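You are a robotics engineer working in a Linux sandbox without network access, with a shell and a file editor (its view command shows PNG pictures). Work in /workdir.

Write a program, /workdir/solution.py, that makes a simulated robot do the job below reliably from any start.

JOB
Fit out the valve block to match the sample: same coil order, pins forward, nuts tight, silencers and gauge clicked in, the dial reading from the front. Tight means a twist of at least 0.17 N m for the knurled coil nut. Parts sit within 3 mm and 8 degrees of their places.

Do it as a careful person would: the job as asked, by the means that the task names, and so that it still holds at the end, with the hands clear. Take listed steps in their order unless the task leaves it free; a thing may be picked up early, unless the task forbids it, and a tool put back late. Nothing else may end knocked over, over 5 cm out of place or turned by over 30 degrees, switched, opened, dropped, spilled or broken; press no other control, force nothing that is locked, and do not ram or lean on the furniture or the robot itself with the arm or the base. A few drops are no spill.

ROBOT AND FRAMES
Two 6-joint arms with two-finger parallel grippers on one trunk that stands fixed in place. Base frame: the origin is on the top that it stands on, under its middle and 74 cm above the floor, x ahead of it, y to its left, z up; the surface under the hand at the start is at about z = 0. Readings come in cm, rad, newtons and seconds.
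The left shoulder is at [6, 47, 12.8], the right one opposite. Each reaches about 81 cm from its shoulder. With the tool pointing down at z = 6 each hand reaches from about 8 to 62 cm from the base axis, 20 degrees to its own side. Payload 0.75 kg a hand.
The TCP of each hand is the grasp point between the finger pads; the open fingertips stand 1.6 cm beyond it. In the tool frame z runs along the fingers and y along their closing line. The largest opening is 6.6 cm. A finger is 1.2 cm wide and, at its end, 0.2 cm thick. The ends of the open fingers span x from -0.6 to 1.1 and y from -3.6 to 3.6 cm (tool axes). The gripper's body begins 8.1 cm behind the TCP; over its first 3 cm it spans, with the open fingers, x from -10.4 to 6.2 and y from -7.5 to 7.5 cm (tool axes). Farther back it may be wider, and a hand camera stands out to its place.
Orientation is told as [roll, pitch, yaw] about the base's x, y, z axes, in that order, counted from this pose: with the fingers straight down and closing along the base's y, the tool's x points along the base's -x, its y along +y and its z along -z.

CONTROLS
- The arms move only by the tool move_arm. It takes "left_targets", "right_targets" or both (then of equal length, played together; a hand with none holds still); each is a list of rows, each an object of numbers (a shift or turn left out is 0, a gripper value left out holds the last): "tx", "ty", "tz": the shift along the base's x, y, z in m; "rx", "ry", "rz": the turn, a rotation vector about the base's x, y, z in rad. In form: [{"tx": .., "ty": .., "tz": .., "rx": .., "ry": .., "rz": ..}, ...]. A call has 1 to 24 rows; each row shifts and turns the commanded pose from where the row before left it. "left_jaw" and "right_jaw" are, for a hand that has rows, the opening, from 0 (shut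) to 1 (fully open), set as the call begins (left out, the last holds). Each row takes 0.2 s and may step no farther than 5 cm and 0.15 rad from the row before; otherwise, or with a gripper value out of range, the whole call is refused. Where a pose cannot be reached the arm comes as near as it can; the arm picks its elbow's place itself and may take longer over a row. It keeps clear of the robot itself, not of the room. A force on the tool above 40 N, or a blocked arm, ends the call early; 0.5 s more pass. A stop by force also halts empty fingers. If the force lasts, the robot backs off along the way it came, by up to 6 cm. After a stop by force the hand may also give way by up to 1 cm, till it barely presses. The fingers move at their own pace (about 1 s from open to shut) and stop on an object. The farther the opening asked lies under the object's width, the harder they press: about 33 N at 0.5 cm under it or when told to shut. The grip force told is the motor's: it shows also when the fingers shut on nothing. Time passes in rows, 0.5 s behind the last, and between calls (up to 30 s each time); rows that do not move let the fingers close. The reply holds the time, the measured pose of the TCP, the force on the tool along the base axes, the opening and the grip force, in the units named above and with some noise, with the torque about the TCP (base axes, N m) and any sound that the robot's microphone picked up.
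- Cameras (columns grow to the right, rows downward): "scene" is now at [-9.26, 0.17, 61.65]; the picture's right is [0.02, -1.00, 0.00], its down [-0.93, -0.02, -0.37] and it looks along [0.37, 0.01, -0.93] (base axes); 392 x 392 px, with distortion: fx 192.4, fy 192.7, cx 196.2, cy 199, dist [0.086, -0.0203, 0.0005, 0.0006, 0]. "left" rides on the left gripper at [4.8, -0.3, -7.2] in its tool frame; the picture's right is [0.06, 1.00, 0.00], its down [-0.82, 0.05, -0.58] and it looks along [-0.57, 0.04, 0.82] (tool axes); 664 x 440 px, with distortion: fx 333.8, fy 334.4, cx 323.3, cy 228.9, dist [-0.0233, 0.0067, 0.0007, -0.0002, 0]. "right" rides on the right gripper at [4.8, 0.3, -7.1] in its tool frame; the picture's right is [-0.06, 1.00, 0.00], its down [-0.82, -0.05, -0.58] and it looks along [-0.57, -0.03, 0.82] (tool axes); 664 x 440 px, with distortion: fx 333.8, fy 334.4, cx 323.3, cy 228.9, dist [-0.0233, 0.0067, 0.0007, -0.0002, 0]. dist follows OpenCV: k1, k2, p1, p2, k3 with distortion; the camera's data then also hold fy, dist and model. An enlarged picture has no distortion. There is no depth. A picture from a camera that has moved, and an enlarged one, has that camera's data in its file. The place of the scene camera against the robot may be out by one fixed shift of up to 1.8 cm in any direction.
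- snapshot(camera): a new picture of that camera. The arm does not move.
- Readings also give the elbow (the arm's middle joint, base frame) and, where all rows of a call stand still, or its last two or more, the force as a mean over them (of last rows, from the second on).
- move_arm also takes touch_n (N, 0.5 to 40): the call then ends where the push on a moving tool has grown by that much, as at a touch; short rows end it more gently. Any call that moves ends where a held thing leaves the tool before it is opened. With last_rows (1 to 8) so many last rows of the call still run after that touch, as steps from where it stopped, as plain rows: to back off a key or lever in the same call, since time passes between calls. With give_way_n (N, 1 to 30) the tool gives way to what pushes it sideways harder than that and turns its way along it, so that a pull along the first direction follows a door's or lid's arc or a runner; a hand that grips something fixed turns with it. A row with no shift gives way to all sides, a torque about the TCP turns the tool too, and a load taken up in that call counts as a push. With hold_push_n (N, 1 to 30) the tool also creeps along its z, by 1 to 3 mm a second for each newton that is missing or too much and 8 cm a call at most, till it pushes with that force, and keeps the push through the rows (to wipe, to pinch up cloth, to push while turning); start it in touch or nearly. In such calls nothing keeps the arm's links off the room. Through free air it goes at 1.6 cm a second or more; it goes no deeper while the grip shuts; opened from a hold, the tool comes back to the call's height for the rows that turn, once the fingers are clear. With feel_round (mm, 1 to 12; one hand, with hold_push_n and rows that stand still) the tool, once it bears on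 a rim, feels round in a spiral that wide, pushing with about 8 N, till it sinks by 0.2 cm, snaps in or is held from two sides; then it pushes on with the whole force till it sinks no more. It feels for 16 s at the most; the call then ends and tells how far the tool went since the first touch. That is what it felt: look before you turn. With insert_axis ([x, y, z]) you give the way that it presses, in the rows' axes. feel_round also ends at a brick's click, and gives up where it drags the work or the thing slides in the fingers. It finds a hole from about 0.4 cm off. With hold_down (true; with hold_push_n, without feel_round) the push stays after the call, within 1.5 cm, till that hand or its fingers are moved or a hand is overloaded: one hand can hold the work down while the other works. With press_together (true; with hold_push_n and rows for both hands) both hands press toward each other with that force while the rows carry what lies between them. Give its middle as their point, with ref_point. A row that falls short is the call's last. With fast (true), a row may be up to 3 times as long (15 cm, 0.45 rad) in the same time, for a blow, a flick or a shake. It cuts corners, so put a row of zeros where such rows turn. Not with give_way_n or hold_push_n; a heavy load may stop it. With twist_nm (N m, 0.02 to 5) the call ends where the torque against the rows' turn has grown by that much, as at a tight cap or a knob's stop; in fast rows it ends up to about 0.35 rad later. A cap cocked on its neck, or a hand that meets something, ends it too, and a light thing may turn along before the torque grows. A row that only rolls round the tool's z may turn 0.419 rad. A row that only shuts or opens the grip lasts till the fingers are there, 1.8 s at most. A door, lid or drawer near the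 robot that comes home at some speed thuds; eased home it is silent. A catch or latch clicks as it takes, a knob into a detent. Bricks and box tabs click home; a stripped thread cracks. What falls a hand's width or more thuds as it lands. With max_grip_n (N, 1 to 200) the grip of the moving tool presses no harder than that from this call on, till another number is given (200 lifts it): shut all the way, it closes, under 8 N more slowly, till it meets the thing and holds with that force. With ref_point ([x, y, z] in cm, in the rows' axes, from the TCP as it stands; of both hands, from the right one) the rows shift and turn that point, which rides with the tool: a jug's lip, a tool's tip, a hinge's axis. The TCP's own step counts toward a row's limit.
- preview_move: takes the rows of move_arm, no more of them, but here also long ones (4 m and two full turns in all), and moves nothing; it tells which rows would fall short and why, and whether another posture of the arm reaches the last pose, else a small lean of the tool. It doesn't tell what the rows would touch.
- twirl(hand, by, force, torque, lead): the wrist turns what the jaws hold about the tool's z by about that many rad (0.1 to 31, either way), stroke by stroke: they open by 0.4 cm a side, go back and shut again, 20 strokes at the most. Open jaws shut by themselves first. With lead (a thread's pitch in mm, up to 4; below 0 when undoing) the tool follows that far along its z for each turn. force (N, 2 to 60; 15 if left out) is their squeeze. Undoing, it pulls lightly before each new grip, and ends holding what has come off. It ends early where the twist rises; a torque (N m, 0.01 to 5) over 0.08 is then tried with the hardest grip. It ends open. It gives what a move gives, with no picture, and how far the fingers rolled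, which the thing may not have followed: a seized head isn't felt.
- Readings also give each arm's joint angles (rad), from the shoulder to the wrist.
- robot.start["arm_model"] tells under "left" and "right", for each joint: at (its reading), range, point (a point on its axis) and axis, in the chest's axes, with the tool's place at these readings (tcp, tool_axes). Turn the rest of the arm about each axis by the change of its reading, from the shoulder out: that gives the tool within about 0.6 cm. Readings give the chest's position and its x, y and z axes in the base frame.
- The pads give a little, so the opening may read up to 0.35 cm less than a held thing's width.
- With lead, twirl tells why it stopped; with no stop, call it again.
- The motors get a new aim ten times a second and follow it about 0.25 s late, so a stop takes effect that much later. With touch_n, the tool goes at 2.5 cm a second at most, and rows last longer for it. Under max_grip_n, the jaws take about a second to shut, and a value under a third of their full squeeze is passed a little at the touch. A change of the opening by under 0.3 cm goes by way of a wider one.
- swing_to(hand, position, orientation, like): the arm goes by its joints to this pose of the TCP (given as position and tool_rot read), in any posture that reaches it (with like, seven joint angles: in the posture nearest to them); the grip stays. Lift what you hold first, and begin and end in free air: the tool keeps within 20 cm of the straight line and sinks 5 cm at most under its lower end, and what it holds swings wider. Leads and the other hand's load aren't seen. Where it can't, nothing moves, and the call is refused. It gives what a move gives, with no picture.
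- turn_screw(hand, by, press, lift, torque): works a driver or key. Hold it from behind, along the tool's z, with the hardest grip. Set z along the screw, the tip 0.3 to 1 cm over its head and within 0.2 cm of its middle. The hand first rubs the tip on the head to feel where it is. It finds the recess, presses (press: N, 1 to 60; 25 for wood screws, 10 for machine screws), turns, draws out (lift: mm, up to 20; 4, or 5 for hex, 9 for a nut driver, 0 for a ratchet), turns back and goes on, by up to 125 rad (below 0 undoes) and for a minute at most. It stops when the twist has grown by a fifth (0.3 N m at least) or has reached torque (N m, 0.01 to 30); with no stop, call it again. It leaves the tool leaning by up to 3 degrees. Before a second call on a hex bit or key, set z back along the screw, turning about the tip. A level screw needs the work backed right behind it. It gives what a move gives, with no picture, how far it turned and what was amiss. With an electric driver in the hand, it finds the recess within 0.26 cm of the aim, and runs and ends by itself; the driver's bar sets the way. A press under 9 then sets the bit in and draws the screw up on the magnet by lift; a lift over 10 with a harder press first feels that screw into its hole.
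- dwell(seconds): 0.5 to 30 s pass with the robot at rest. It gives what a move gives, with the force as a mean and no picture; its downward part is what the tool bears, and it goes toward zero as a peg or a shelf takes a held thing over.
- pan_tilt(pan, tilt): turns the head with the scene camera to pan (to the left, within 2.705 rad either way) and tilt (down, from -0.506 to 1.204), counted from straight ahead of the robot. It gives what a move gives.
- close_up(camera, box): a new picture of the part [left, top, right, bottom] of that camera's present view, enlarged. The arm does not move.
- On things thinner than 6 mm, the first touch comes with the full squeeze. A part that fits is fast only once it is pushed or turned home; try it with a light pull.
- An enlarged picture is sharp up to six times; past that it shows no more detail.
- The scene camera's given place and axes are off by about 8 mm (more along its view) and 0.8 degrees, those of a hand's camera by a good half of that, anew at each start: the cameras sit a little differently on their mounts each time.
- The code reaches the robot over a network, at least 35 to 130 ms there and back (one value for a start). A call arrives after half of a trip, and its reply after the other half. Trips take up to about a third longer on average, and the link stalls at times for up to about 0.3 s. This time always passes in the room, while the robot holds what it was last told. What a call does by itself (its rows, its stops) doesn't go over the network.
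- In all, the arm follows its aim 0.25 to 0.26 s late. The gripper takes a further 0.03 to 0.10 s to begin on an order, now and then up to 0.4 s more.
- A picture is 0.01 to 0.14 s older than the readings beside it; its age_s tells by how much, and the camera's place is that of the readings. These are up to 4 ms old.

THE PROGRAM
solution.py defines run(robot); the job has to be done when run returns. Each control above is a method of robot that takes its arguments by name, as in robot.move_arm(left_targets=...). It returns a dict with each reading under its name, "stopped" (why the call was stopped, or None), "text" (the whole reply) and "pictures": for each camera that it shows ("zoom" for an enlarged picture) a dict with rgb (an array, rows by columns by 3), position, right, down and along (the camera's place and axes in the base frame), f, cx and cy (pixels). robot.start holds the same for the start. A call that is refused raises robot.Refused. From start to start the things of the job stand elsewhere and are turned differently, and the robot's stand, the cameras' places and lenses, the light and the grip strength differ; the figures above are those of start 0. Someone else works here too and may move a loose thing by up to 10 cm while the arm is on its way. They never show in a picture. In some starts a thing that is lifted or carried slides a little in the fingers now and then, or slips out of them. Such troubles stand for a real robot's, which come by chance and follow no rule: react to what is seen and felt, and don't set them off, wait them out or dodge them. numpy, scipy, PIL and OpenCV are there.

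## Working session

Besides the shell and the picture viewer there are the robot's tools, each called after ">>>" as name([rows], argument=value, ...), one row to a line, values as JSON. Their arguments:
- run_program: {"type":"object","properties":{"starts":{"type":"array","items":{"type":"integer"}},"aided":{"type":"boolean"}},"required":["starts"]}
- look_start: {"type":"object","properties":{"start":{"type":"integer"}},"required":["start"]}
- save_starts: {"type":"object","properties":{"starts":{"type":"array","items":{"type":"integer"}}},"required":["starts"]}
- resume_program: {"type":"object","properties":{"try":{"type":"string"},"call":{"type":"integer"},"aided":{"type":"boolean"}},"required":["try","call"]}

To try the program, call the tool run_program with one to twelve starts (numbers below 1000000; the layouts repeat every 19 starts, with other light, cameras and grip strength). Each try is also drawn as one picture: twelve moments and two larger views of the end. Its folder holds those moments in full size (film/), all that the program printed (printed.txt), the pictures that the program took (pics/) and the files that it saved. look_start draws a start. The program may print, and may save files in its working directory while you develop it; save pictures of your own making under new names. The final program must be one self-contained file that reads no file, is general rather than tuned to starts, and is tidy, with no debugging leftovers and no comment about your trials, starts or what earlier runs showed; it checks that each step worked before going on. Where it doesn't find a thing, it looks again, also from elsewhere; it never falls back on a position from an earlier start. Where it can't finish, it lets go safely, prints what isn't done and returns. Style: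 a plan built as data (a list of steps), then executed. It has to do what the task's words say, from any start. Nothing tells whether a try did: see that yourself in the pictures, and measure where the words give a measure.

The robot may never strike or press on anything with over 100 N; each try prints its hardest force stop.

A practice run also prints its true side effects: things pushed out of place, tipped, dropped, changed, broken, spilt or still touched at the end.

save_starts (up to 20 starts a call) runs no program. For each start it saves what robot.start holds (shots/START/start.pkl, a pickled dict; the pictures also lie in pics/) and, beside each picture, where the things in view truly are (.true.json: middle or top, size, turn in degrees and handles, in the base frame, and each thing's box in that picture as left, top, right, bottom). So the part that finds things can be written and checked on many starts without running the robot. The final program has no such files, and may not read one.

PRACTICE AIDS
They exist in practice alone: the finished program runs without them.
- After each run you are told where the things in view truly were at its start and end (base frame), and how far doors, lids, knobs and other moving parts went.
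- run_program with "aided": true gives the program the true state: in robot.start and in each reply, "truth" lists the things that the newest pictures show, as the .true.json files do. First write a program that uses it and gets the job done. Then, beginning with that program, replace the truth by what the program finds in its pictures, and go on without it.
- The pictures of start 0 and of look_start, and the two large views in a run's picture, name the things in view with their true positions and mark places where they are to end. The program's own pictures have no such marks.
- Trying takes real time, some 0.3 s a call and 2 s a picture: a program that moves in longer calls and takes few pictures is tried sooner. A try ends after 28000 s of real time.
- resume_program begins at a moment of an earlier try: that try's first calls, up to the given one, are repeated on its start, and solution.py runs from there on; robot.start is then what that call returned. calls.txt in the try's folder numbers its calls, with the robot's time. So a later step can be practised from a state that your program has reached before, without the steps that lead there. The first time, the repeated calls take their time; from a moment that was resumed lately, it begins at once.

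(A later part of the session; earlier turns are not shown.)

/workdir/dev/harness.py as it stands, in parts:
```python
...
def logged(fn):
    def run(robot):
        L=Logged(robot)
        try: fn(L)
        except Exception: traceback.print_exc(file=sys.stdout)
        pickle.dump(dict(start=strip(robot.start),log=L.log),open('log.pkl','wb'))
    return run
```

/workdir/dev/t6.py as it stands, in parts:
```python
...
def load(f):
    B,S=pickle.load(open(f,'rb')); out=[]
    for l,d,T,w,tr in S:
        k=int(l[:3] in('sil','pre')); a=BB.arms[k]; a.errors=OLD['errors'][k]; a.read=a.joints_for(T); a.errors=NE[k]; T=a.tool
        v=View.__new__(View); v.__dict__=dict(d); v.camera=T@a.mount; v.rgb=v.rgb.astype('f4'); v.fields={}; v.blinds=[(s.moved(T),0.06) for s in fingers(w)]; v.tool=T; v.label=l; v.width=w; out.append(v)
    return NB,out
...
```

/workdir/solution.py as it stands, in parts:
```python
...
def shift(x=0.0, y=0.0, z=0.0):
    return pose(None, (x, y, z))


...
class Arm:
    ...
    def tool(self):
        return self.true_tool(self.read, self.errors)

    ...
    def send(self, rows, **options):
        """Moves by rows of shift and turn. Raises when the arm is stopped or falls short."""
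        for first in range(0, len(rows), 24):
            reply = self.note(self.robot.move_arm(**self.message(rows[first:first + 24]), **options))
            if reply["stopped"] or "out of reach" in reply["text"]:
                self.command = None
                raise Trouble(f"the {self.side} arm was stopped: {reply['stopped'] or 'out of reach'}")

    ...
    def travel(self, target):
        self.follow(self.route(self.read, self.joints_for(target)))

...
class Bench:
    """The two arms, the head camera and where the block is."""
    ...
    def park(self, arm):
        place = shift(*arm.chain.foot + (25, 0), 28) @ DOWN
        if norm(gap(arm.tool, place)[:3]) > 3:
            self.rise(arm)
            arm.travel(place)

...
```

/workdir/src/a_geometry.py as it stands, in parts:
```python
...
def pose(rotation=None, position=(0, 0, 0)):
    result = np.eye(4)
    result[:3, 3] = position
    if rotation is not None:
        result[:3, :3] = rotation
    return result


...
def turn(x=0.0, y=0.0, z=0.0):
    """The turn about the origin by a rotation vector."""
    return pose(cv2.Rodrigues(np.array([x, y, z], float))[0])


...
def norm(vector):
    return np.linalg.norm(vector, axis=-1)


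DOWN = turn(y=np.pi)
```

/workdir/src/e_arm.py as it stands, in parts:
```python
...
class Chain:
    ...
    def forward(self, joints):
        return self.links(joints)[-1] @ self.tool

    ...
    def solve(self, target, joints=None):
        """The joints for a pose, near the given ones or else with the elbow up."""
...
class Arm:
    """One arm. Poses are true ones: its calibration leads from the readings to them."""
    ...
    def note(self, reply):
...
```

```bash
cd /workdir; cut -c1-260 runs/013_start0/trace.txt
```

```text
77   survey [('nut', [8.1, 24.1], 1), ('nut', [11.0, 19.9], 1), ('nut', [12.3, 15.4], 1), ('coil', [19.4, 19.7], 1), ('coil', [13.4, 28.1], 1), ('gauge', [24.1, -31.2], 1), ('coil', [16.6, 23.7], 1), ('silencer', [26.7, -21.0], 1), ('silencer', [25.6, -25.4], 
77   block [21.78 -3.25  2.4   0.    0.   -0.59] shift [ 1.71 -0.94 -0.94]
77 perform (left coil) cpu 32
80   inspect (coil, [16.55 23.75  0.5   0.    0.   36.  ]) -> [16.79 23.81  0.93 -0.05  0.07 43.3 ]
81   choose (coil, [16.79 23.81  0.93 -0.05  0.07 43.3 ], [28.44  1.88  5.2   0.    0.   -0.59]) -> (left, [  0.    -0.     2.4    0.    -0.   180.01], [28.44  1.88  5.2   0.    0.   -0.59])
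86   sight (left, coil, [16.79 23.81  0.93 -0.05  0.07 43.3 ]) -> [16.84 23.82  0.81 -0.03 -0.33 42.97]
88   sight (left, coil, [16.84 23.82  0.81 -0.03 -0.33 42.97]) -> [16.82 23.79  0.81  0.11 -0.31 43.01]
95     aim block 84 0.98 [ 0.03  0.02  0.01 -0.03 -0.04  0.02] held [ -0.    -0.01  -2.37  -0.16   0.36 178.88] change [-0.03 -0.01 -0.    0.03 -0.1   0.71]
100   put (left, [28.44  1.88  5.2   0.    0.   -0.59], 4.20) -> [ 28.46   1.89   7.59  -0.22   0.41 179.64]
105   sight (left, coil, [28.44  1.88  5.2   0.    0.   -0.59]) -> [28.47  1.89  5.26 -0.02 -0.14 -0.28]
105     ('check', 'left coil', array([ 0.03,  0.01,  0.06, -0.  , -0.  ,  0.01])) F [ 0.9 -1.2 -3.3] tw 0.03 w 3.58
105 perform (middle coil) cpu 34
108   inspect (coil, [19.44 19.75  0.5   0.    0.   36.  ]) -> [19.81 19.58  0.92  0.02 -0.17 29.11]
109   choose (coil, [19.81 19.58  0.92  0.02 -0.17 29.11], [28.38 -3.32  5.2   0.    0.   -0.59]) -> (left, [-0.   0.   2.4  0.  -0.   0. ], [28.38 -3.32  5.2   0.    0.   -0.59])
114   sight (left, coil, [19.81 19.58  0.92  0.02 -0.17 29.11]) -> [19.77 19.53  0.8  -0.19  0.94 29.1 ]
116   sight (left, coil, [19.77 19.53  0.8  -0.19  0.94 29.1 ]) -> [19.74 19.52  0.81 -0.07  1.28 29.01]
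122     aim block 72 1.0 [ 0.01 -0.01 -0.01  0.01  0.02 -0.04] held [-0.03 -0.   -2.29  0.01  0.34 -0.08] change [-0.01 -0.   -0.    0.14  0.06 -0.16]
133   put TROUBLE the left hand does not get to its place
133   perform TROUBLE the left hand does not get to its place
136 perform (right coil) cpu 36
136   inspect (coil, [13.43 28.06  0.5   0.    0.   36.  ]) -> None
146   survey [('nut', [8.1, 24.1], 1), ('nut', [11.2, 19.9], 1), ('nut', [12.3, 15.4], 1), ('coil', [13.4, 28.1], 1), ('gauge', [24.1, -31.2], 1), ('silencer', [26.7, -21.0], 1), ('silencer', [25.6, -25.4], 1), ('coil', [30.8, 1.9], 1), ('silencer', [48.2, -29
146   block [21.78 -3.25  2.4   0.    0.   -0.59] shift [ 1.71 -0.94 -0.94]
149   inspect (coil, [13.43 28.06  0.5   0.    0.   36.  ]) -> [13.81 28.08  0.93 -0.01 -0.08 39.23]
149   choose (coil, [13.81 28.08  0.93 -0.01 -0.08 39.23], [28.33 -8.52  5.2   0.    0.   -0.59]) -> None
150   choose (coil, [13.81 28.08  0.93 -0.01 -0.08 39.23], [22.02 -0.16  2.4   0.    0.   -0.59]) -> (left, [  0.    -0.     2.4    0.    -0.   180.01], [22.02 -0.16  2.4   0.    0.   -0.59])
155   sight (left, coil, [13.81 28.08  0.93 -0.01 -0.08 39.23]) -> [13.88 28.07  0.81  0.06 -0.26 39.02]
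157   sight (left, coil, [13.88 28.07  0.81  0.06 -0.26 39.02]) -> [13.86 28.07  0.82  0.07 -0.21 39.02]
163     aim block 100 0.91 [ 0.01  0.01 -0.02 -0.07 -0.1   0.  ] held [   0.06    0.02   -2.39    0.41    1.14 -178.84] change [-0.01  0.02  0.   -0.71  0.09 -0.08]
165   put (left, [22.02 -0.16  2.4   0.    0.   -0.59], 0.00) -> [ 22.07  -0.16   4.77  -0.57  -1.03 179.21]
170   sight (left, coil, [22.02 -0.16  2.4   0.    0.   -0.59]) -> [22.05 -0.19  2.43 -0.03 -0.25 -0.51]
172   choose (coil, [22.05 -0.19  2.43 -0.03 -0.25 -0.51], [28.33 -8.52  5.2   0.    0.   -0.59]) -> None
172   perform TROUBLE neither hand can take the coil on
174 perform (left nut) cpu 58
177   inspect (nut, [ 8.06 24.09  0.5   0.    0.    0.  ]) -> [ 8.41 24.18  0.61 -1.99 -0.01  0.83]
178   choose (nut, [ 8.41 24.18  0.61 -1.99 -0.01  0.83], [28.44  1.88  8.2   0.    0.   -0.59]) -> (left, [  0.     0.     1.9   -0.    -0.   -90.01], [28.44  1.88  8.2   0.    0.   89.42])
183   sight (left, nut, [ 8.41 24.18  0.61 -1.99 -0.01  0.83]) -> [ 8.42 24.09  0.59 -1.63  0.28  8.04]
185   sight (left, nut, [ 8.42 24.09  0.59 -1.64  0.18  0.83]) -> [ 8.43 24.14  0.6  -1.37 -0.11 -0.17]
191     aim block 36 0.78 [ 0.03 -0.04 -0.01  0.04  0.11  0.02] held [ 0.06  0.   -1.9   0.35  0.02 89.53] change [-0.12  0.    0.09 -0.2   0.07  0.03]
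201   put (left, [28.44  1.88  8.2   0.    0.   89.42], 1.20) -> [28.41  1.84 10.09 -0.18 -0.12 -0.56]
205   free_roll (left, [28.44  1.88 10.1  -0.   -0.   -0.16]) -> (-2.80, 2.80)
209     stroke F [-1.9  2.6 -1.7] tw 0.04 w 2.3
217     stroke F [ 2.4 -2.5 -2.2] tw 0.05 w 2.27
224     stroke F [-1.6  0.1 -4.1] tw 0.05 w 2.27
230     stroke F [ 1.  -2.6  2.6] tw 0.04 w 2.29
237     stroke F [-1.5  1.5  0.7] tw 0.01 w 2.34
244     stroke F [ 0.4 -3.5 -4. ] tw 0.0 w 2.26
249     stroke F [-1.1  3.1 -0.2] tw 0.02 w 2.3
255     stroke F [ 2.4 -1.6 -0.4] tw 0.13 w 2.03
262    TEXT move_arm ['stopped in row 12 (left hand): the held thing left the tool; the commanded pose is now the measured one']
262   perform TROUBLE the left arm was stopped: stopped in row 12 (left hand): the held thing left the tool; the commanded pose is now the measured one
266 perform (middle nut) cpu 60
269   inspect (nut, [11.16 19.89  0.5   0.    0.    0.  ]) -> [11.3  19.93  0.73 -1.75  0.44  4.76]
270   choose (nut, [11.3  19.93  0.73 -1.75  0.44  4.76], [28.38 -3.32  8.2   0.    0.   -0.59]) -> (left, [  0.     0.     1.9   -0.    -0.   -90.01], [28.38 -3.32  8.2   0.    0.   21.92])
275   sight (left, nut, [11.3  19.93  0.73 -1.75  0.44  4.76]) -> [11.3  19.84  0.59 -1.59  0.61 11.52]
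277   sight (left, nut, [11.3  19.84  0.59 -1.62  0.51  4.76]) -> [11.28 19.85  0.64 -1.13 -0.42  0.3 ]
283     aim block 97 0.9 [-0.   -0.01 -0.   -0.01  0.01 -0.02] held [ 0.03  0.   -1.81  0.77 -0.06 89.42] change [-0.01  0.    0.03  0.2   0.11  0.17]
289   put (left, [28.38 -3.32  8.2   0.    0.   21.92], 1.20) -> [ 28.38  -3.29  10.01  -0.75  -0.08 -68.  ]
293   free_roll (left, [ 28.38  -3.32  10.1   -0.    -0.   -67.71]) -> (-2.80, 2.80)
299     stroke F [  6.2 -10.9   0.9] tw 0.07 w 2.27
306     stroke F [-1.5  3.7 -6. ] tw 0.01 w 2.26
314     stroke F [  4.1 -12.3   0.7] tw 0.0 w 2.26
321     stroke F [-4.1  6.5  0.2] tw 0.04 w 2.3
328     stroke F [ 3.  -6.   8.1] tw 0.03 w 2.27
334    TEXT move_arm ['stops so far: 1, the hardest at 40 N', 'stopped in row 3 (left hand): the force on the tool passed its limit at 40 N (the readings are from after the stop); the commanded pose is now the measured one']
334   perform TROUBLE the left arm was stopped: stopped in row 3 (left hand): the force on the tool passed its limit at 40 N (the readings are from after the stop); the commanded pose is now the measured one
335    TEXT move_arm ['stops so far: 1, the hardest at 40 N']
336    TEXT swing_to ['stops so far: 1, the hardest at 40 N']
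337    TEXT move_arm ['stops so far: 1, the hardest at 40 N']
338    TEXT move_arm ['stops so far: 1, the hardest at 40 N']
338 perform (right nut) cpu 63
338   inspect (nut, [12.26 15.39  0.5   0.    0.    0.  ]) -> None
339    TEXT move_arm ['stops so far: 1, the hardest at 40 N']
340    TEXT move_arm ['stops so far: 1, the hardest at 40 N']
349   survey [('coil', [22.9, -0.1], 1), ('nut', [12.0, 15.3], 1), ('gauge', [24.1, -31.2], 1), ('silencer', [26.7, -21.0], 1), ('nut', [34.1, -3.6], 1), ('silencer', [25.6, -25.4], 1), ('coil', [29.8, 1.8], 1), ('silencer', [48.2, -29.4], 0), ('silencer', [24
349   block [21.78 -3.25  2.4   0.    0.   -0.59] shift [ 1.71 -0.94 -0.94]
351    TEXT move_arm ['stops so far: 1, the hardest at 40 N']
352   inspect (nut, [12.02 15.35  0.5   0.    0.    0.  ]) -> [12.29 15.41  0.6  -2.06  0.38  5.63]
352   choose (nut, [12.29 15.41  0.6  -2.06  0.38  5.63], [28.33 -8.52  8.2   0.    0.   -0.59]) -> None
353   choose (nut, [12.29 15.41  0.6  -2.06  0.38  5.63], [22.02 -0.16  2.4   0.    0.   -0.59]) -> (left, [  0.     0.     1.9   -0.    -0.   -90.01], [22.02 -0.16  2.4   0.    0.   66.92])
354    TEXT move_arm ['stops so far: 1, the hardest at 40 N']
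355    TEXT move_arm ['stops so far: 1, the hardest at 40 N']
356    TEXT move_arm ['stops so far: 1, the hardest at 40 N']
357    TEXT move_arm ['stops so far: 1, the hardest at 40 N']
358   sight (left, nut, [12.29 15.41  0.6  -2.06  0.38  5.63]) -> [12.29 15.31  0.61 -1.9   0.12 13.01]
359    TEXT move_arm ['stops so far: 1, the hardest at 40 N']
360   sight (left, nut, [12.29 15.31  0.61 -1.9  -0.    5.64]) -> [12.29 15.33  0.6  -1.49 -0.23  5.38]
361    TEXT move_arm ['stops so far: 1, the hardest at 40 N']
362    TEXT move_arm ['stops so far: 1, the hardest at 40 N']
363    TEXT move_arm ['stops so far: 1, the hardest at 40 N']
364    TEXT move_arm ['stops so far: 1, the hardest at 40 N']
365    TEXT move_arm ['stops so far: 1, the hardest at 40 N']
366     aim block 65 0.94 [ 0.03 -0.02  0.02  0.25 -0.11  0.06] held [ 0.04 -0.01 -1.81  0.25  0.37 89.6 ] change [-0.02 -0.01 -0.    0.16  0.02  0.1 ]
367    TEXT move_arm ['stops so far: 1, the hardest at 40 N']
368    TEXT move_arm ['stops so far: 2, the hardest at 47 N', 'stopped in row 3 (left hand): the force on the tool passed its limit at 47 N (the readings are from after the stop); the commanded pose is now the measured one']
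368   put TROUBLE the left arm was stopped: stopped in row 3 (left hand): the force on the tool passed its limit at 47 N (the readings are from after the stop); the commanded pose is now the measured one
368   perform TROUBLE the left arm was stopped: stopped in row 3 (left hand): the force on the tool passed its limit at 47 N (the readings are from after the stop); the commanded pose is now the measured one
369    TEXT move_arm ['stops so far: 2, the hardest at 47 N']
370    TEXT swing_to ['stops so far: 2, the hardest at 47 N']
371    TEXT move_arm ['stops so far: 2, the hardest at 47 N']
372    TEXT move_arm ['stops so far: 2, the hardest at 47 N']
372 perform (left silencer) cpu 78
374    TEXT move_arm ['stops so far: 2, the hardest at 47 N']
375    TEXT move_arm ['stops so far: 2, the hardest at 47 N']
376   inspect (silencer, [ 26.71 -21.01   0.5    0.     0.     0.  ]) -> [ 26.4  -21.19   0.74   0.06  -0.03   0.91]
377   choose (silencer, [ 26.4  -21.19   0.74   0.06  -0.03   0.91], [21.85  2.95  0.9   0.    0.   -0.59]) -> (right, [-0.  -0.   3.8  0.  -0.  45. ], [21.85  2.95  0.9   0.    0.   44.42])
378    TEXT move_arm ['stops so far: 2, the hardest at 47 N']
379    TEXT move_arm ['stops so far: 2, the hardest at 47 N']
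380    TEXT move_arm ['stops so far: 2, the hardest at 47 N']
381    TEXT move_arm ['stops so far: 2, the hardest at 47 N']
382   sight (right, silencer, [ 26.4  -21.19   0.74   0.06  -0.03   0.91]) -> [ 26.43 -21.14   0.68   0.15  -0.13   2.95]
383    TEXT move_arm ['stops so far: 2, the hardest at 47 N']
384   sight (right, silencer, [ 26.43 -21.14   0.68   0.16  -0.13   0.91]) -> [ 26.44 -21.15   0.67  -0.06  -0.02   0.45]
385    TEXT move_arm ['stops so far: 2, the hardest at 47 N']
386    TEXT move_arm ['stops so far: 2, the hardest at 47 N']
387    TEXT move_arm ['stops so far: 2, the hardest at 47 N']
388    TEXT move_arm ['stops so far: 2, the hardest at 47 N']
389    TEXT move_arm ['stops so far: 2, the hardest at 47 N']
390     aim block 35 0.89 [ 0.01  0.01  0.01 -0.01 -0.02  0.01] held [ -0.01   0.03  -3.73   0.55   0.7  -44.73] change [ 0.04  0.03 -0.   -1.01  0.25 -0.01]
391    TEXT move_arm ['stops so far: 2, the hardest at 47 N']
392    TEXT move_arm ['stops so far: 2, the hardest at 47 N']
393    TEXT move_arm ['stops so far: 2, the hardest at 47 N']
394    TEXT move_arm ['stops so far: 2, the hardest at 47 N']
394   put (right, [21.85  2.95  0.9   0.    0.   44.42], 1.50) -> [21.84  2.94  4.64 -0.29 -0.94 89.4 ]
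395    TEXT move_arm ['stops so far: 2, the hardest at 47 N']
395     ('push', np.float64(0.0), array([0.04, 0.02, 0.07])) F [0.3 4.  4.7] tw 0.02 w 1.46
396    TEXT move_arm ['heard: snap', 'stops so far: 2, the hardest at 47 N']
396     ('push', np.float64(0.3), array([-0.  ,  0.01, -0.01])) F [0.2 1.3 8.6] tw 0.02 w 1.46
397    TEXT move_arm ['stops so far: 2, the hardest at 47 N']
397     ('push', np.float64(0.6), array([-0.  ,  0.02, -0.01])) F [-0.8 -0.4 14. ] tw 0.02 w 1.46
398    TEXT move_arm ['stops so far: 2, the hardest at 47 N']
398     ('push', np.float64(0.8999999999999999), array([-0.  ,  0.02, -0.01])) F [-0.4 -2.2 16.9] tw 0.03 w 1.46
399    TEXT move_arm ['stops so far: 2, the hardest at 47 N']
399     ('push', np.float64(1.2), array([-0.01,  0.01, -0.01])) F [-3.  -8.1 17.7] tw 0.1 w 1.46
400    TEXT move_arm ['stops so far: 2, the hardest at 47 N']
400     ('push', np.float64(1.5), array([-0.  ,  0.03, -0.02])) F [-3.3 -7.1 21.6] tw 0.06 w 1.46
401    TEXT move_arm ['stops so far: 2, the hardest at 47 N']
401     ('push', np.float64(1.7999999999999998), array([-0.01,  0.13, -0.17])) F [-3.1 -8.7 21.2] tw 0.04 w 1.46
402    TEXT move_arm ['stops so far: 2, the hardest at 47 N']
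402     ('push', np.float64(2.1), array([ 0.02,  0.34, -0.42])) F [ -6.  -17.   18.2] tw 0.04 w 1.46
403    TEXT move_arm ['stops so far: 2, the hardest at 47 N']
403     ('push', np.float64(2.4), array([-0.  ,  0.39, -0.56])) F [ -2.9 -10.7  22.9] tw 0.03 w 1.46
404    TEXT move_arm ['heard: pop', 'stops so far: 2, the hardest at 47 N']
404     ('pull', 0, array([-0.02,  0.35, -0.22])) F [-1.2 -2.3 -1.9] tw 0.01 w 1.46
405    TEXT move_arm ['stops so far: 2, the hardest at 47 N']
405     ('pull', 0.4, array([0.01, 0.32, 0.5 ])) F [ 1.9  6.4 -5.2] tw 0.03 w 1.46
406    TEXT move_arm ['stops so far: 2, the hardest at 47 N']
406     ('pull', 0.8, array([-0.05,  0.18,  0.61])) F [ 5.4 17.5 -3.9] tw 0.03 w 1.46
407    TEXT move_arm ['stops so far: 2, the hardest at 47 N']
408    TEXT move_arm ['stops so far: 2, the hardest at 47 N']
409    TEXT move_arm ['stops so far: 2, the hardest at 47 N']
410    TEXT move_arm ['stops so far: 2, the hardest at 47 N']
411   sight (right, silencer, [21.85  2.95  0.9   0.    0.   -0.59]) -> [21.85  2.9   1.08 -0.43 -0.19 -2.09]
411     ('check', 'left silencer', array([ 0.  , -0.05,  0.18, -0.01, -0.  , -0.03])) F [ 0.   0.8 -4. ] tw 0.05 w 2.94
411 perform (right silencer) cpu 81
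413    TEXT move_arm ['stops so far: 2, the hardest at 47 N']
414   inspect (silencer, [ 25.62 -25.4    0.5    0.     0.     0.  ]) -> [ 25.08 -25.46   0.78   0.11  -0.04  -4.68]
415   choose (silencer, [ 25.08 -25.46   0.78   0.11  -0.04  -4.68], [21.72 -9.45  0.9   0.    0.   -0.59]) -> (right, [-0.  -0.   3.8  0.  -0.  45. ], [21.72 -9.45  0.9   0.    0.   21.92])
416    TEXT move_arm ['stops so far: 2, the hardest at 47 N']
417    TEXT move_arm ['stops so far: 2, the hardest at 47 N']
418    TEXT move_arm ['stops so far: 2, the hardest at 47 N']
419    TEXT move_arm ['stops so far: 2, the hardest at 47 N']
420   sight (right, silencer, [ 25.08 -25.46   0.78   0.11  -0.04  -4.68]) -> [ 25.12 -25.45   0.67   0.02  -0.06  -5.05]
421    TEXT move_arm ['stops so far: 2, the hardest at 47 N']
422   sight (right, silencer, [ 25.12 -25.45   0.67   0.02  -0.06  -4.68]) -> [ 25.14 -25.45   0.68   0.06  -0.06  -6.07]
423    TEXT move_arm ['stops so far: 2, the hardest at 47 N']
424    TEXT move_arm ['stops so far: 2, the hardest at 47 N']
425    TEXT move_arm ['stops so far: 2, the hardest at 47 N']
426    TEXT move_arm ['stops so far: 2, the hardest at 47 N']
427    TEXT move_arm ['stops so far: 2, the hardest at 47 N']
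428     aim block 25 1.0 [ 0.02  0.05 -0.09  0.03  0.    0.  ] held [  0.07   0.    -3.71   0.17  -0.25 -44.79] change [-0.04  0.    0.03 -0.11 -0.17 -0.06]
429    TEXT move_arm ['stops so far: 2, the hardest at 47 N']
430    TEXT move_arm ['stops so far: 2, the hardest at 47 N']
431    TEXT move_arm ['stops so far: 2, the hardest at 47 N']
432    TEXT move_arm ['stops so far: 2, the hardest at 47 N']
433    TEXT move_arm ['stops so far: 2, the hardest at 47 N']
434    TEXT move_arm ['stops so far: 2, the hardest at 47 N']
435    TEXT move_arm ['stops so far: 2, the hardest at 47 N']
436    TEXT move_arm ['stops so far: 2, the hardest at 47 N']
437    TEXT move_arm ['stops so far: 2, the hardest at 47 N']
438    TEXT move_arm ['stops so far: 2, the hardest at 47 N']
439    TEXT move_arm ['stops so far: 2, the hardest at 47 N']
439   put (right, [21.72 -9.45  0.9   0.    0.   21.92], 1.50) -> [21.72 -9.46  4.52 -0.2   0.2  66.95]
440    TEXT move_arm ['stops so far: 2, the hardest at 47 N']
440     ('push', np.float64(0.0), array([0.05, 0.15, 0.14])) F [-0.4 -0.4  4.5] tw 0.01 w 1.46
441    TEXT move_arm ['heard: snap', 'stops so far: 2, the hardest at 47 N']
441     ('push', np.float64(0.3), array([0.  , 0.07, 0.  ])) F [-1.9 -4.2 12.6] tw 0.09 w 1.46
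442    TEXT move_arm ['stops so far: 2, the hardest at 47 N']
442     ('push', np.float64(0.6), array([ 0.  ,  0.06, -0.01])) F [-2.  -4.3 16.8] tw 0.0 w 1.46
443    TEXT move_arm ['stops so far: 2, the hardest at 47 N']
443     ('push', np.float64(0.8999999999999999), array([ 0.  ,  0.08, -0.03])) F [-2.8 -7.1 20.8] tw 0.05 w 1.46
444    TEXT move_arm ['stops so far: 2, the hardest at 47 N']
444     ('push', np.float64(1.2), array([ 0.06,  0.13, -0.14])) F [-3.4 -6.4 22.3] tw 0.04 w 1.46
445    TEXT move_arm ['stops so far: 2, the hardest at 47 N']
445     ('push', np.float64(1.5), array([ 0.08,  0.16, -0.26])) F [-4.2 -9.3 22.6] tw 0.03 w 1.46
446    TEXT move_arm ['stops so far: 2, the hardest at 47 N']
446     ('push', np.float64(1.7999999999999998), array([ 0.1 ,  0.26, -0.43])) F [-3.9 -8.2 23.2] tw 0.08 w 1.46
447    TEXT move_arm ['stops so far: 2, the hardest at 47 N']
447     ('push', np.float64(2.1), array([ 0.12,  0.31, -0.54])) F [ -4.6 -10.1  30.2] tw 0.0 w 1.46
448    TEXT move_arm ['heard: pop', 'stops so far: 2, the hardest at 47 N']
448     ('pull', 0, array([0.13, 0.28, 0.04])) F [ 1.7  5.1 -6.6] tw 0.01 w 1.46
449    TEXT move_arm ['stops so far: 2, the hardest at 47 N']
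449     ('pull', 0.4, array([0.15, 0.27, 0.37])) F [ 2.1  3.8 -5. ] tw 0.02 w 1.46
450    TEXT move_arm ['stops so far: 2, the hardest at 47 N']
450     ('pull', 0.8, array([0.11, 0.23, 0.6 ])) F [ 4.   9.  -6.2] tw 0.01 w 1.46
451    TEXT move_arm ['stops so far: 2, the hardest at 47 N']
452    TEXT move_arm ['stops so far: 2, the hardest at 47 N']
453    TEXT move_arm ['stops so far: 2, the hardest at 47 N']
454    TEXT move_arm ['stops so far: 2, the hardest at 47 N']
455   sight (right, silencer, [21.72 -9.45  0.9   0.    0.   -0.59]) -> [21.69 -9.5   1.11 -0.46  0.18  3.26]
455     ('check', 'right silencer', array([-0.03, -0.05,  0.21, -0.01,  0.  ,  0.07])) F [-0.6  0.8 -3.7] tw 0.01 w 2.94
455 perform (gauge) cpu 84
457    TEXT move_arm ['stops so far: 2, the hardest at 47 N']
458   inspect (gauge, [ 24.12 -31.18   0.5    0.     0.     0.  ]) -> [ 23.46 -31.23   0.7   -0.09  -0.2  -14.53]
459   choose (gauge, [ 23.46 -31.23   0.7   -0.09  -0.2  -14.53], [21.78 -3.25  0.9   0.    0.   -0.59]) -> (right, [-0. -0.  4.  0. -0. 45.], [21.78 -3.25  0.9   0.    0.   -0.59])
460    TEXT move_arm ['stops so far: 2, the hardest at 47 N']
461    TEXT move_arm ['stops so far: 2, the hardest at 47 N']
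462    TEXT move_arm ['stops so far: 2, the hardest at 47 N']
463    TEXT move_arm ['stops so far: 2, the hardest at 47 N']
464   sight (right, gauge, [ 23.46 -31.23   0.7   -0.09  -0.2  -14.53]) -> [ 23.43 -31.21   0.65  -0.33   0.49 -11.8 ]
465    TEXT move_arm ['stops so far: 2, the hardest at 47 N']
466   sight (right, gauge, [ 23.43 -31.21   0.65  -0.33   0.49 -11.8 ]) -> [ 23.45 -31.23   0.65  -0.36   0.61 -11.12]
467    TEXT move_arm ['stops so far: 2, the hardest at 47 N']
468    TEXT move_arm ['stops so far: 2, the hardest at 47 N']
469    TEXT move_arm ['stops so far: 2, the hardest at 47 N']
470    TEXT move_arm ['stops so far: 2, the hardest at 47 N']
471    TEXT move_arm ['stops so far: 2, the hardest at 47 N']
472     aim block 37 1.0 [-0.01  0.04 -0.01 -0.01  0.02  0.02] held [ -0.02  -0.    -3.95   0.14  -0.44 -44.6 ] change [ 0.03 -0.    0.02 -0.29 -0.14  0.25]
473    TEXT move_arm ['stops so far: 2, the hardest at 47 N']
474    TEXT move_arm ['stops so far: 2, the hardest at 47 N']
475    TEXT move_arm ['stops so far: 2, the hardest at 47 N']
476    TEXT move_arm ['stops so far: 2, the hardest at 47 N']
477    TEXT move_arm ['stops so far: 2, the hardest at 47 N']
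478    TEXT move_arm ['stops so far: 2, the hardest at 47 N']
479    TEXT move_arm ['stops so far: 2, the hardest at 47 N']
480    TEXT move_arm ['stops so far: 2, the hardest at 47 N']
481    TEXT move_arm ['stops so far: 2, the hardest at 47 N']
482    TEXT move_arm ['stops so far: 2, the hardest at 47 N']
483    TEXT move_arm ['stops so far: 2, the hardest at 47 N']
483   put TROUBLE the right hand does not get to its place
483   perform TROUBLE the right hand does not get to its place
484    TEXT move_arm ['stops so far: 2, the hardest at 47 N']
485    TEXT move_arm ["right hand out of reach, approached as far as the arm can: row 1 (row 1: the arm can't take that pose from this posture; short by 0.0 cm and 0.07 rad)", 'stops so far: 2, the hardest at 47 N']
```

View /workdir/runs/013_start0/film.png

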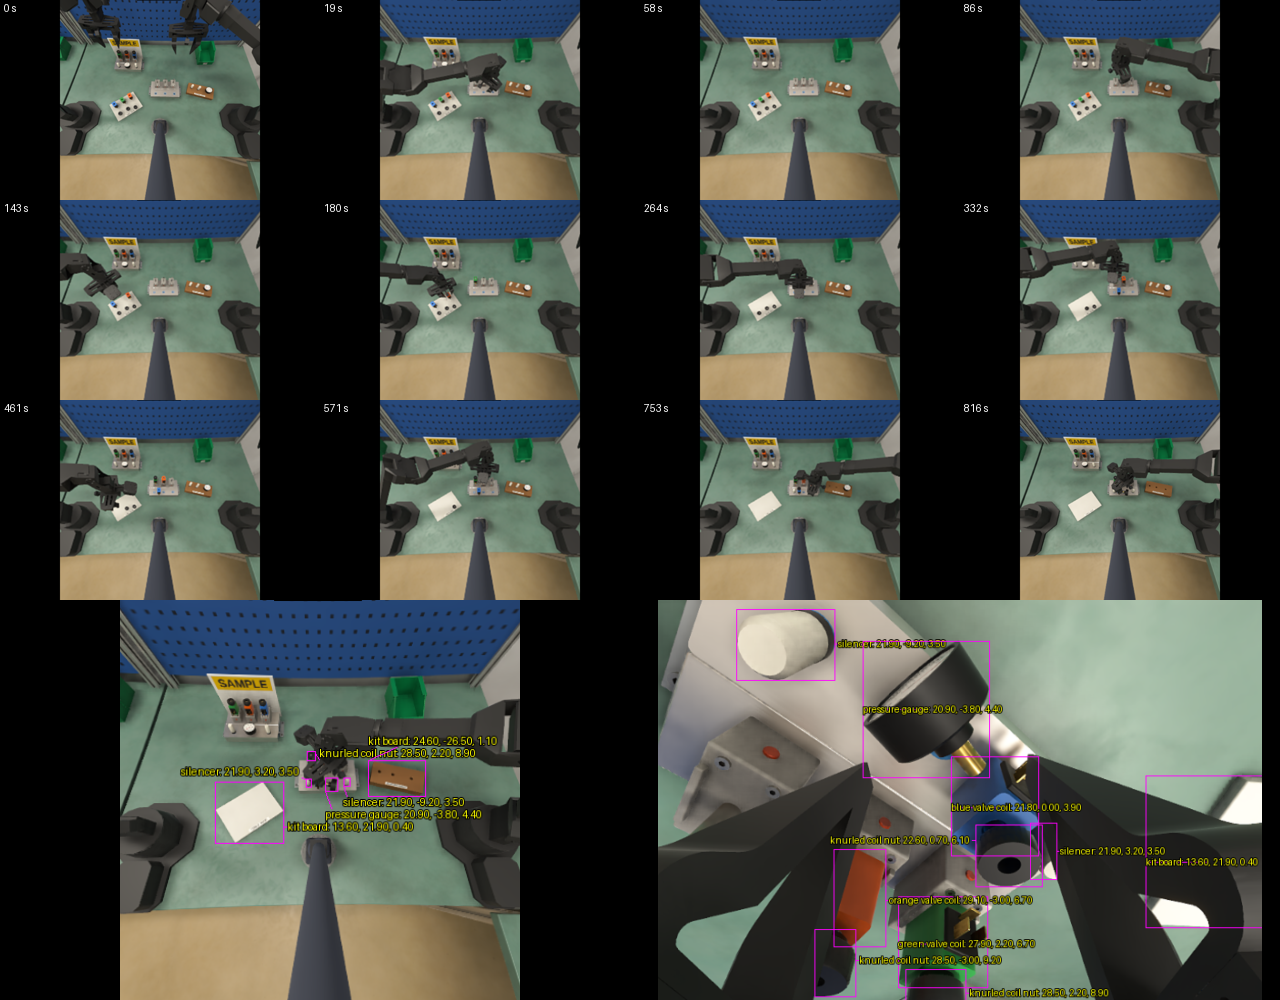

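```bash
cd /workdir; cat > dev/calls.py <<'E'
import sys,pickle; sys.path.insert(0,'dev')
from lib import *
d=pickle.load(open(f'runs/{sys.argv[1]}/log.pkl','rb')); np.set_printoptions(precision=2,suppress=True,linewidth=220)
for a,b in zip(sys.argv[2::2],sys.argv[3::2]):
  for n in range(int(a),int(b)+1):
    name,k,r=d['log'][n-1]
    side='left' if 'left_targets' in k or k.get('hand')=='left' else 'right'
    if side+'_position' not in r: print(n,name); continue
    rows=np.array([list(w.values()) for w in k.get(side+'_targets',[{}])]); s=rows.sum(0)*[100,100,100,1,1,1] if rows.size else ''
    print(n,name[:4],side[0],len(rows),s,{q:round(v,2) for q,v in k.items() if 'jaw' in q or 'grip' in q} or '','|',r[side+'_position'],np.array(r[side+'_tool_rot']),'q',np.array(r[side+'_joint angles'])[[2,3,4,5,6]],'F',r[side+'_wrist_force'],r[side+'_wrist_torque'][2],r[side+'_gripper_width'])
E
python dev/calls.py 013_start0 121 133 250 262 328 334
```

```text
121 move l 3 [ 0.35  0.38  0.77 -0.02 -0.01  0.02]  | [28.8, -2.56, 13.68] [ 0.03 -0.01  0.04] q [ 0.    0.68 -0.02  1.71  1.19] F [6.5, -16.4, 2.6] -0.02 2.1
122 close_up
123 move l 6 [-0.41 -0.34 -1.85 -0.    0.   -0.02]  | [28.67, -2.69, 12.04] [ 0.03 -0.01  0.04] q [ 0.    0.75 -0.02  1.65  1.19] F [5.7, -13.6, 2.2] 0.01 2.1
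124 move l 3 [ 0.32  0.13 -0.11 -0.   -0.    0.01]  | [28.65, -2.66, 11.81] [ 0.02 -0.01  0.03] q [ 0.    0.76 -0.02  1.64  1.18] F [6.7, -14.7, 2.0] 0.02 2.1
125 move l 3 [ 0.14 -0.1  -1.4   0.03  0.01  0.  ]  | [28.78, -2.73, 11.86] [0.03 0.   0.04] q [ 0.    0.74 -0.01  1.65  1.18] F [-5.5, 11.1, -2.8] 0.02 2.1
126 move l 3 [-0.26  0.01  1.45 -0.02 -0.02 -0.01]  | [28.72, -2.69, 11.79] [ 0.02 -0.01  0.04] q [ 0.    0.75 -0.01  1.64  1.18] F [7.4, -15.1, 2.0] 0.01 2.1
127 move l 3 [ 0.3   0.16  0.06 -0.   -0.    0.01]  | [28.83, -2.59, 11.77] [ 0.03 -0.01  0.04] q [ 0.    0.76 -0.01  1.64  1.18] F [3.2, -8.5, -0.5] 0.01 2.1
128 move l 3 [-0.24 -0.22  0.22 -0.01 -0.   -0.01]  | [28.9, -2.73, 12.34] [ 0.02 -0.01  0.04] q [ 0.    0.74 -0.01  1.65  1.18] F [6.2, -12.9, 1.5] -0.02 2.1
129 move l 3 [-0.07  0.04 -0.07  0.    0.    0.01]  | [28.87, -2.64, 12.01] [ 0.02 -0.01  0.04] q [ 0.    0.75 -0.01  1.64  1.18] F [7.1, -14.7, 0.9] 0.02 2.1
130 move l 3 [-0.04 -0.03 -1.66  0.03  0.01 -0.  ]  | [28.72, -2.69, 11.92] [ 0.02 -0.01  0.04] q [ 0.    0.76 -0.01  1.64  1.19] F [1.9, -1.8, 2.2] -0.02 2.1
131 move l 3 [ 0.33  0.19 -0.03  0.    0.    0.01]  | [28.78, -2.62, 11.68] [ 0.02 -0.01  0.04] q [ 0.    0.77 -0.01  1.63  1.19] F [1.7, -3.6, 1.6] -0.02 2.1
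132 move l 3 [ 0.01 -0.02 -0.09  0.    0.   -0.  ]  | [28.8, -2.6, 11.51] [ 0.03 -0.01  0.04] q [ 0.    0.77 -0.01  1.63  1.19] F [-2.1, 4.4, -1.7] 0.0 2.1
133 move l 3 [-0.34 -0.13  0.12  0.    0.   -0.01]  | [28.67, -2.55, 11.54] [ 0.03 -0.01  0.04] q [ 0.    0.77 -0.01  1.63  1.19] F [-3.7, 8.4, -2.6] -0.03 2.1
250 move l 5 [0. 0. 0. 0. 0. 0.] {'left_jaw': 0.51, 'max_grip_n': 200} | [28.73, 2.56, 9.95] [-0.03 -0.01  3.08] q [ 0.    1.19 -0.01  1.42 -2.1 ] F [-1.6, 1.4, 0.0] 0.04 3.3
251 move l 14 [ 0.    0.    0.   -0.04 -0.04  4.9 ]  | [28.73, 2.53, 9.9] [-0.   -0.03  1.69] q [ 0.    1.19 -0.01  1.42  2.79] F [-1.7, 3.3, -1.4] 0.01 3.3
252 move l 3 [-0.15  0.31  1.12 -0.01 -0.01  0.  ]  | [28.68, 2.71, 10.01] [-0.   -0.03  1.69] q [ 0.    1.2  -0.01  1.42  2.79] F [3.9, -10.1, -0.6] 0.0 3.3
253 move l 3 [ 0.18 -0.37 -1.12  0.01  0.01 -0.  ]  | [28.74, 2.54, 10.02] [-0.01 -0.03  1.69] q [ 0.    1.19 -0.01  1.42  2.79] F [-1.9, 6.0, 0.0] 0.01 3.3
254 move l 5 [0. 0. 0. 0. 0. 0.] {'left_jaw': 0.0, 'max_grip_n': 15} | [28.75, 2.53, 10.02] [-0.01 -0.03  1.69] q [ 0.    1.19 -0.01  1.42  2.79] F [-1.2, 2.4, 2.5] 0.03 2.32
255 move l 18 [ 0.    0.    0.    0.04  0.04 -4.9 ]  | [29.54, 2.5, 9.98] [-0.02  0.01  3.1 ] q [ 0.    1.18 -0.02  1.41 -2.09] F [2.4, -1.6, -0.4] 0.13 2.03
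256 move l 5 [0. 0. 0. 0. 0. 0.] {'left_jaw': 0.51, 'max_grip_n': 200} | [28.89, 2.32, 9.97] [-0.02  0.    3.08] q [ 0.    1.18 -0.01  1.42 -2.1 ] F [-0.2, -1.5, 0.3] -0.01 3.34
257 move l 14 [ 0.    0.    0.   -0.04 -0.04  4.9 ]  | [28.82, 2.4, 9.91] [-0.01 -0.03  1.69] q [ 0.    1.19 -0.01  1.42  2.79] F [1.5, -0.9, 0.4] 0.0 3.34
258 move l 3 [-0.14  0.29  1.15 -0.02 -0.01 -0.  ]  | [28.68, 2.71, 9.98] [-0.   -0.03  1.69] q [ 0.    1.2  -0.01  1.41  2.79] F [5.3, -10.6, -0.2] 0.0 3.34
259 move l 3 [ 0.09 -0.18 -1.13  0.02  0.01 -0.  ]  | [28.68, 2.68, 9.95] [-0.   -0.03  1.69] q [ 0.    1.2  -0.01  1.41  2.79] F [-3.1, 8.4, -1.3] 0.02 3.34
260 move l 3 [ 0.04 -0.07  0.08 -0.   -0.    0.  ]  | [28.72, 2.55, 10.16] [-0.01 -0.02  1.69] q [ 0.    1.19 -0.01  1.42  2.79] F [-3.0, 9.2, -0.5] -0.04 3.34
261 move l 5 [0. 0. 0. 0. 0. 0.] {'left_jaw': 0.0, 'max_grip_n': 15} | [28.74, 2.54, 10.15] [-0.01 -0.02  1.69] q [ 0.    1.19 -0.01  1.42  2.79] F [-1.0, 1.9, 2.3] 0.0 2.27
262 move l 18 [ 0.    0.    0.    0.04  0.03 -4.9 ]  | [27.11, 3.31, 10.29] [ 0.01  0.08 -1.09] q [ 0.    1.2  -0.    1.48  0.03] F [-1.9, 4.5, -1.2] 0.0 0.0
328 move l 18 [ 0.    0.    0.    0.02  0.08 -4.9 ]  | [28.63, -2.65, 9.75] [-0.03 -0.01  3.05] q [ 0.    0.81 -0.01  1.59 -2.09] F [3.0, -6.0, 8.1] 0.03 2.27
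329 move l 5 [0. 0. 0. 0. 0. 0.] {'left_jaw': 0.51, 'max_grip_n': 200} | [28.64, -2.65, 9.74] [-0.03 -0.01  3.05] q [ 0.    0.81 -0.01  1.59 -2.09] F [2.5, -4.8, 1.8] 0.01 3.38
330 move l 14 [ 0.    0.    0.   -0.02 -0.08  4.9 ]  | [27.85, -3.79, 9.68] [-0.01  0.    1.59] q [ 0.    0.81 -0.    1.55  2.75] F [2.0, -8.2, -5.5] -0.45 3.49
331 move l 3 [ 0.3   0.08  1.8  -0.03 -0.01 -0.07]  | [27.87, -3.69, 9.69] [-0.    0.    1.54] q [0.   0.81 0.   1.55 2.71] F [10.1, -29.0, -5.3] -0.23 3.46
332 move l 3 [ 0.38  0.39  0.24  0.01 -0.    0.02]  | [27.85, -3.66, 9.72] [ 0.   -0.    1.53] q [0.   0.81 0.   1.56 2.69] F [8.0, -25.4, -10.4] -0.34 3.49
333 move l 3 [ 0.37  0.42  0.22  0.01 -0.    0.01]  | [27.83, -3.64, 9.74] [-0.01 -0.    1.52] q [ 0.    0.81 -0.01  1.56  2.69] F [9.3, -32.7, -14.0] -0.51 3.5
334 move l 3 [0.35 0.35 0.2  0.   0.   0.02]  | [27.87, -3.69, 9.76] [-0.01  0.    1.51] q [ 0.    0.82 -0.01  1.55  2.68] F [2.8, -5.5, 1.1] 0.0 3.39
```

```bash
cd /workdir; cat > dev/k2.py <<'E'
import sys,pickle; sys.path.insert(0,'dev')
from lib import *
def series(run,side):
    d=pickle.load(open(f'runs/{run}/log.pkl','rb'))
    class R: start=d['start']
    for c,p in R.start['pictures'].items(): p['rgb']=np.zeros((440,664,3),np.uint8)
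    a=Arm(R,side); cmd=None; out=[]; q=None
    for n,(name,k,r) in enumerate(d['log'],1):
        if side+'_position' not in r: continue
        before=a.read; a.note(r)
        if name=='swing_to' and k['hand']==side:
            cmd=pose(Rotation.from_euler('xyz',k['orientation']).as_matrix(),k['position'])@DOWN; q=a.chain.solve(cmd,a.read)
        elif name=='move_arm' and side+'_targets' in k and cmd is not None:
            path=[q]
            for w in k[side+'_targets']:
                cmd=pose((turn(w['rx'],w['ry'],w['rz'])@cmd)[:3,:3],cmd[:3,3]+100*np.array([w['tx'],w['ty'],w['tz']])); q=a.chain.solve(cmd,q); path.append(q)
            if r['stopped'] or 'out of reach' in r['text']: cmd=None; continue
            out.append(dict(n=n,before=before,read=a.read,path=np.array(path),cmd=q,r=norm(a.chain.forward(a.read)[:2,3]-a.chain.foot),F=a.force,w=a.width,clock=r['clock'],k=k))
    return out
if __name__=='__main__':
    S=series(sys.argv[1],sys.argv[2]); I=lambda v:' '.join('%5d'%x for x in np.clip(v*1e4,-9999,9999).round())
    for s in S:
        if any(int(a)<=s['n']<=int(b) for a,b in zip(sys.argv[3::2],sys.argv[4::2])): print('%3d r%.0f t%.0f'%(s['n'],s['r'],s['clock']),'dcmd',I(s['cmd']-s['path'][0]),'| moved',I(s['read']-s['before']),'| lag',I(s['read']-s['cmd']))
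E
python dev/k2.py 013_start0 left 93 100 119 133 192 201 467 483; python dev/k2.py 013_start0 right 470 483
```

```text
 93 r50 t146 dcmd  -379  8358 -9999    64  2500 -7944 | moved  -344  8231 -9999    97  2530 -7950 | lag    34    69   181   -18   -68    37
 94 r50 t148 dcmd    -2    29   331   -47  -287    55 | moved   -37    70   130   -36  -194     7 | lag    -1   110   -20    -6    25   -11
 96 r50 t149 dcmd    66    37   549   -17  -623   130 | moved    30    64   509   -13  -567    37 | lag   -37   136   -60    -2    81  -104
 97 r50 t151 dcmd     0  -270    27     0   -35    65 | moved     6    -4    44   -12   -56   118 | lag   -32   402   -43   -14    61   -51
 98 r50 t152 dcmd   -44   -24     0     0     0     0 | moved     0    -1    -5     0     6    20 | lag    12   425   -49   -14    67   -31
 99 r50 t153 dcmd    -2   -19     0     0     0     0 | moved    -4    -2   -13     0    15    -5 | lag    10   442   -62   -14    83   -36
100 r50 t155 dcmd    -2   348   283    22  -344  -114 | moved    -2    53   307     6  -379   -78 | lag    10   147   -38   -29    48     0
119 r30 t187 dcmd     3 -1372 -1777   -26  3108    83 | moved    -7 -1409 -1754   -19  3152   117 | lag   -21   242   160    35   -69   -45
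120 r55 t191 dcmd   653  9297 -9999  -244  4534 -4673 | moved   630  9085 -9999  -245  4475 -4605 | lag   -45    29   296    33  -127    22
121 r55 t192 dcmd   -85  -391   463    -2  -302    88 | moved   -30   -15   250   -25  -224    21 | lag    11   406    84    10   -49   -46
123 r55 t194 dcmd    72   -74   756    61  -687  -108 | moved    30   -64   667     4  -613   -20 | lag   -31   415    -5   -47    25    42
124 r55 t195 dcmd   -64    -4    44     0   -46     0 | moved     0   -42   153     3  -122   -58 | lag    33   377   104   -44   -51   -16
125 r55 t197 dcmd   -16   367  -204     0   115     0 | moved   -36   143  -278    54   191    24 | lag    13   153    30    10    25     8
126 r55 t198 dcmd    64  -343   145   -60   -77     0 | moved    20   -99   205   -35  -153   -10 | lag   -31   397    91    34   -51    -2
127 r55 t199 dcmd   -62   -17    10     0     0     0 | moved   -20   -10    26   -17    -1   -10 | lag    12   404   107    17   -52   -12
128 r55 t200 dcmd    57    -8   -60     0     0     0 | moved    -2    11  -212     2   115   -14 | lag   -48   423   -45    20    63   -26
129 r55 t201 dcmd     9    -4    28     0    11    74 | moved    -4   -27   160     7   -98     8 | lag   -61   399    87    27   -46   -93
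130 r55 t202 dcmd    10   299     9     0     0     0 | moved    28   -12    53     1   -40    59 | lag   -43    88   131    28   -85   -34
131 r55 t204 dcmd   -70    -4    18     0     0     0 | moved   -18    13    57     7   -35     3 | lag     9   104   170    35  -120   -31
132 r55 t205 dcmd     0    19    -5     0    -7     0 | moved     3    -8    71   -22   -61    23 | lag    12    78   246    14  -174    -8
133 r54 t206 dcmd    66    15   -67     0    68     0 | moved    18     5   -19     0    67    -3 | lag   -36    69   293    13  -175   -11
192 r50 t307 dcmd   -22    21   594    45  -663     0 | moved   -22    -6   689    51  -726   -18 | lag    35    71    59   -35   -12   -43
193 r50 t308 dcmd    -8  -263  -160     0     0     0 | moved   -18   -20   -45    32   -74    28 | lag    25   314   174    -3   -86   -15
194 r50 t310 dcmd   -10   271   -27     0   107     0 | moved   -31    46   -90    12   137   -54 | lag     3    89   112     9   -56   -69
195 r50 t311 dcmd   100     0   119     0     0     0 | moved    43    -4    98    -6    -9    24 | lag   -53    85    91     3   -65   -45
196 r50 t312 dcmd   -86  -235   -85     0     0     0 | moved   -48    -1   -28    22    29   -31 | lag   -15   319   148    24   -37   -76
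197 r50 t313 dcmd    85   247   -37   -49     0     0 | moved    75    12   -41   -71    18    74 | lag   -25    84   144     3   -19    -2
198 r50 t314 dcmd   -46  -255   104     0   -78     0 | moved     0    -6    -4    -1   -13   -20 | lag    20   334    37     1    46   -22
199 r50 t316 dcmd   -19   259     0     0     0     0 | moved   -21    -4    37     2   -87   -21 | lag    17    70    73     4   -40   -43
200 r50 t317 dcmd    -5  -292    65     0     0     0 | moved    -6     2    -3    -9    19    -5 | lag    16   364     6    -5   -21   -48
201 r50 t318 dcmd    -7   342   269    52  -374    35 | moved   -52    26   266    39  -328    26 | lag   -29    47     3   -18    25   -57
470 r47 t796 dcmd  5015  7496 -9008   -25  1394  3175 | moved  4958  7479 -9151   -47  1480  3225 | lag    15   174     7    12     9     9
471 r47 t798 dcmd    15   248  1120    26 -1246   -75 | moved    -7   201  1043    15 -1225   -88 | lag    -6   127   -69     1    30    -4
473 r47 t801 dcmd    40   468   620   -43 -1053     2 | moved    -1   407   605     7 -1066   -48 | lag   -47    66   -84    51    18   -54
474 r47 t802 dcmd    17    60     1     0     0     0 | moved    -4    -2     7    13   -30   -59 | lag   -69     5   -79    64   -12  -113
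475 r47 t803 dcmd    19    42    28     0     0     3 | moved    22     8    -6   -38    -9    35 | lag   -66   -30  -113    25   -21   -81
476 r47 t804 dcmd    24    37    32     0     0    53 | moved    19     3    -2   -36     0    81 | lag   -71   -64  -147   -11   -21   -53
477 r47 t806 dcmd    23    36    31     0     0     0 | moved     2     0     4    -1    -4    22 | lag   -92  -100  -174   -11   -25   -30
478 r47 t807 dcmd    16    34    32     0     0     0 | moved     6   -14    38    12   -50   -19 | lag  -102  -149  -167     1   -76   -49
479 r47 t808 dcmd     6    55  -244     0    11     0 | moved     2   102  -170    10   141   -28 | lag  -107  -102   -93    11    54   -78
480 r47 t809 dcmd     3  -496   234     0   -29     0 | moved    23  -123   193   -37  -100    64 | lag   -87   271  -134   -27   -17   -14
481 r47 t810 dcmd     0   462  -139     0     0     0 | moved     9    51   -72    27   -22   -11 | lag   -77  -141   -67     0   -39   -25
482 r47 t812 dcmd  -172    34   115     0   -21     0 | moved    -9     1     5    20   -14   -17 | lag    86  -174  -177    20   -32   -41
483 r47 t813 dcmd   -18    30    23     0    46     0 | moved   -35     6     1    60    46   -45 | lag    69  -198  -199    80   -32   -86
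```

```bash
cd /workdir; cat > dev/exp4.py <<'E'
import sys; sys.path.insert(0,'/workdir/dev')
from lib import *; from harness import *
def main(robot):
    B=Bench(robot); L,R=B.arms; B.park(R); f=open('trace.txt','w')
    I=lambda v:' '.join('%5d'%x for x in np.clip(v*1e4,-9999,9999).round())
    T=shift(28.6,-3.0,14)@DOWN; L.travel(T); q0=L.read.copy()
    def show(tag): print('%-12s'%tag,I(L.read-q0),'|',(L.tool[:3,3]-T[:3,3]).round(2),L.force,robot.log[-1][2]['clock'],file=f)
    show('arrive')
    for k in range(4): L.send([np.zeros(6)]*3); show('zero')
    for k in range(2): L.note(robot.dwell(seconds=2)); show('dwell')
    for d in (1,-1):
        for k in range(8): L.send([np.r_[d*0.02,-d*0.046,0,0,0,0],np.zeros(6)]); show('radial %d'%d)
    for k in range(6): L.send([np.r_[(-1)**k*0.05,(-1)**k*0.022,0,0,0,0],np.zeros(6)]); show('tang')
    def swing(q):
        t=L.chain.forward(q); o=Rotation.from_matrix((t@DOWN.T)[:3,:3]).as_euler('xyz')
        L.note(robot.swing_to(hand='left',position=t[:3,3].tolist(),orientation=o.tolist(),like=np.insert(q,2,0).tolist()))
    q=L.command.copy(); print('cmd',I(q-q0),file=f); swing(q); show('swing')
    for j,step,n in ((2,0.003,7),(1,0.008,7),(4,0.003,4),(0,0.002,5)):
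        for d in (1,-1):
            for k in range(n): q[j]+=d*step; swing(q); show('j%d %d'%(j,(q[j]-q0[j])*1e4))
    for k in range(3): L.send([np.zeros(6)]*3); show('zero')
run=logged(main)
E
cp dev/exp4.py solution.py
```

```text
(no output)
```

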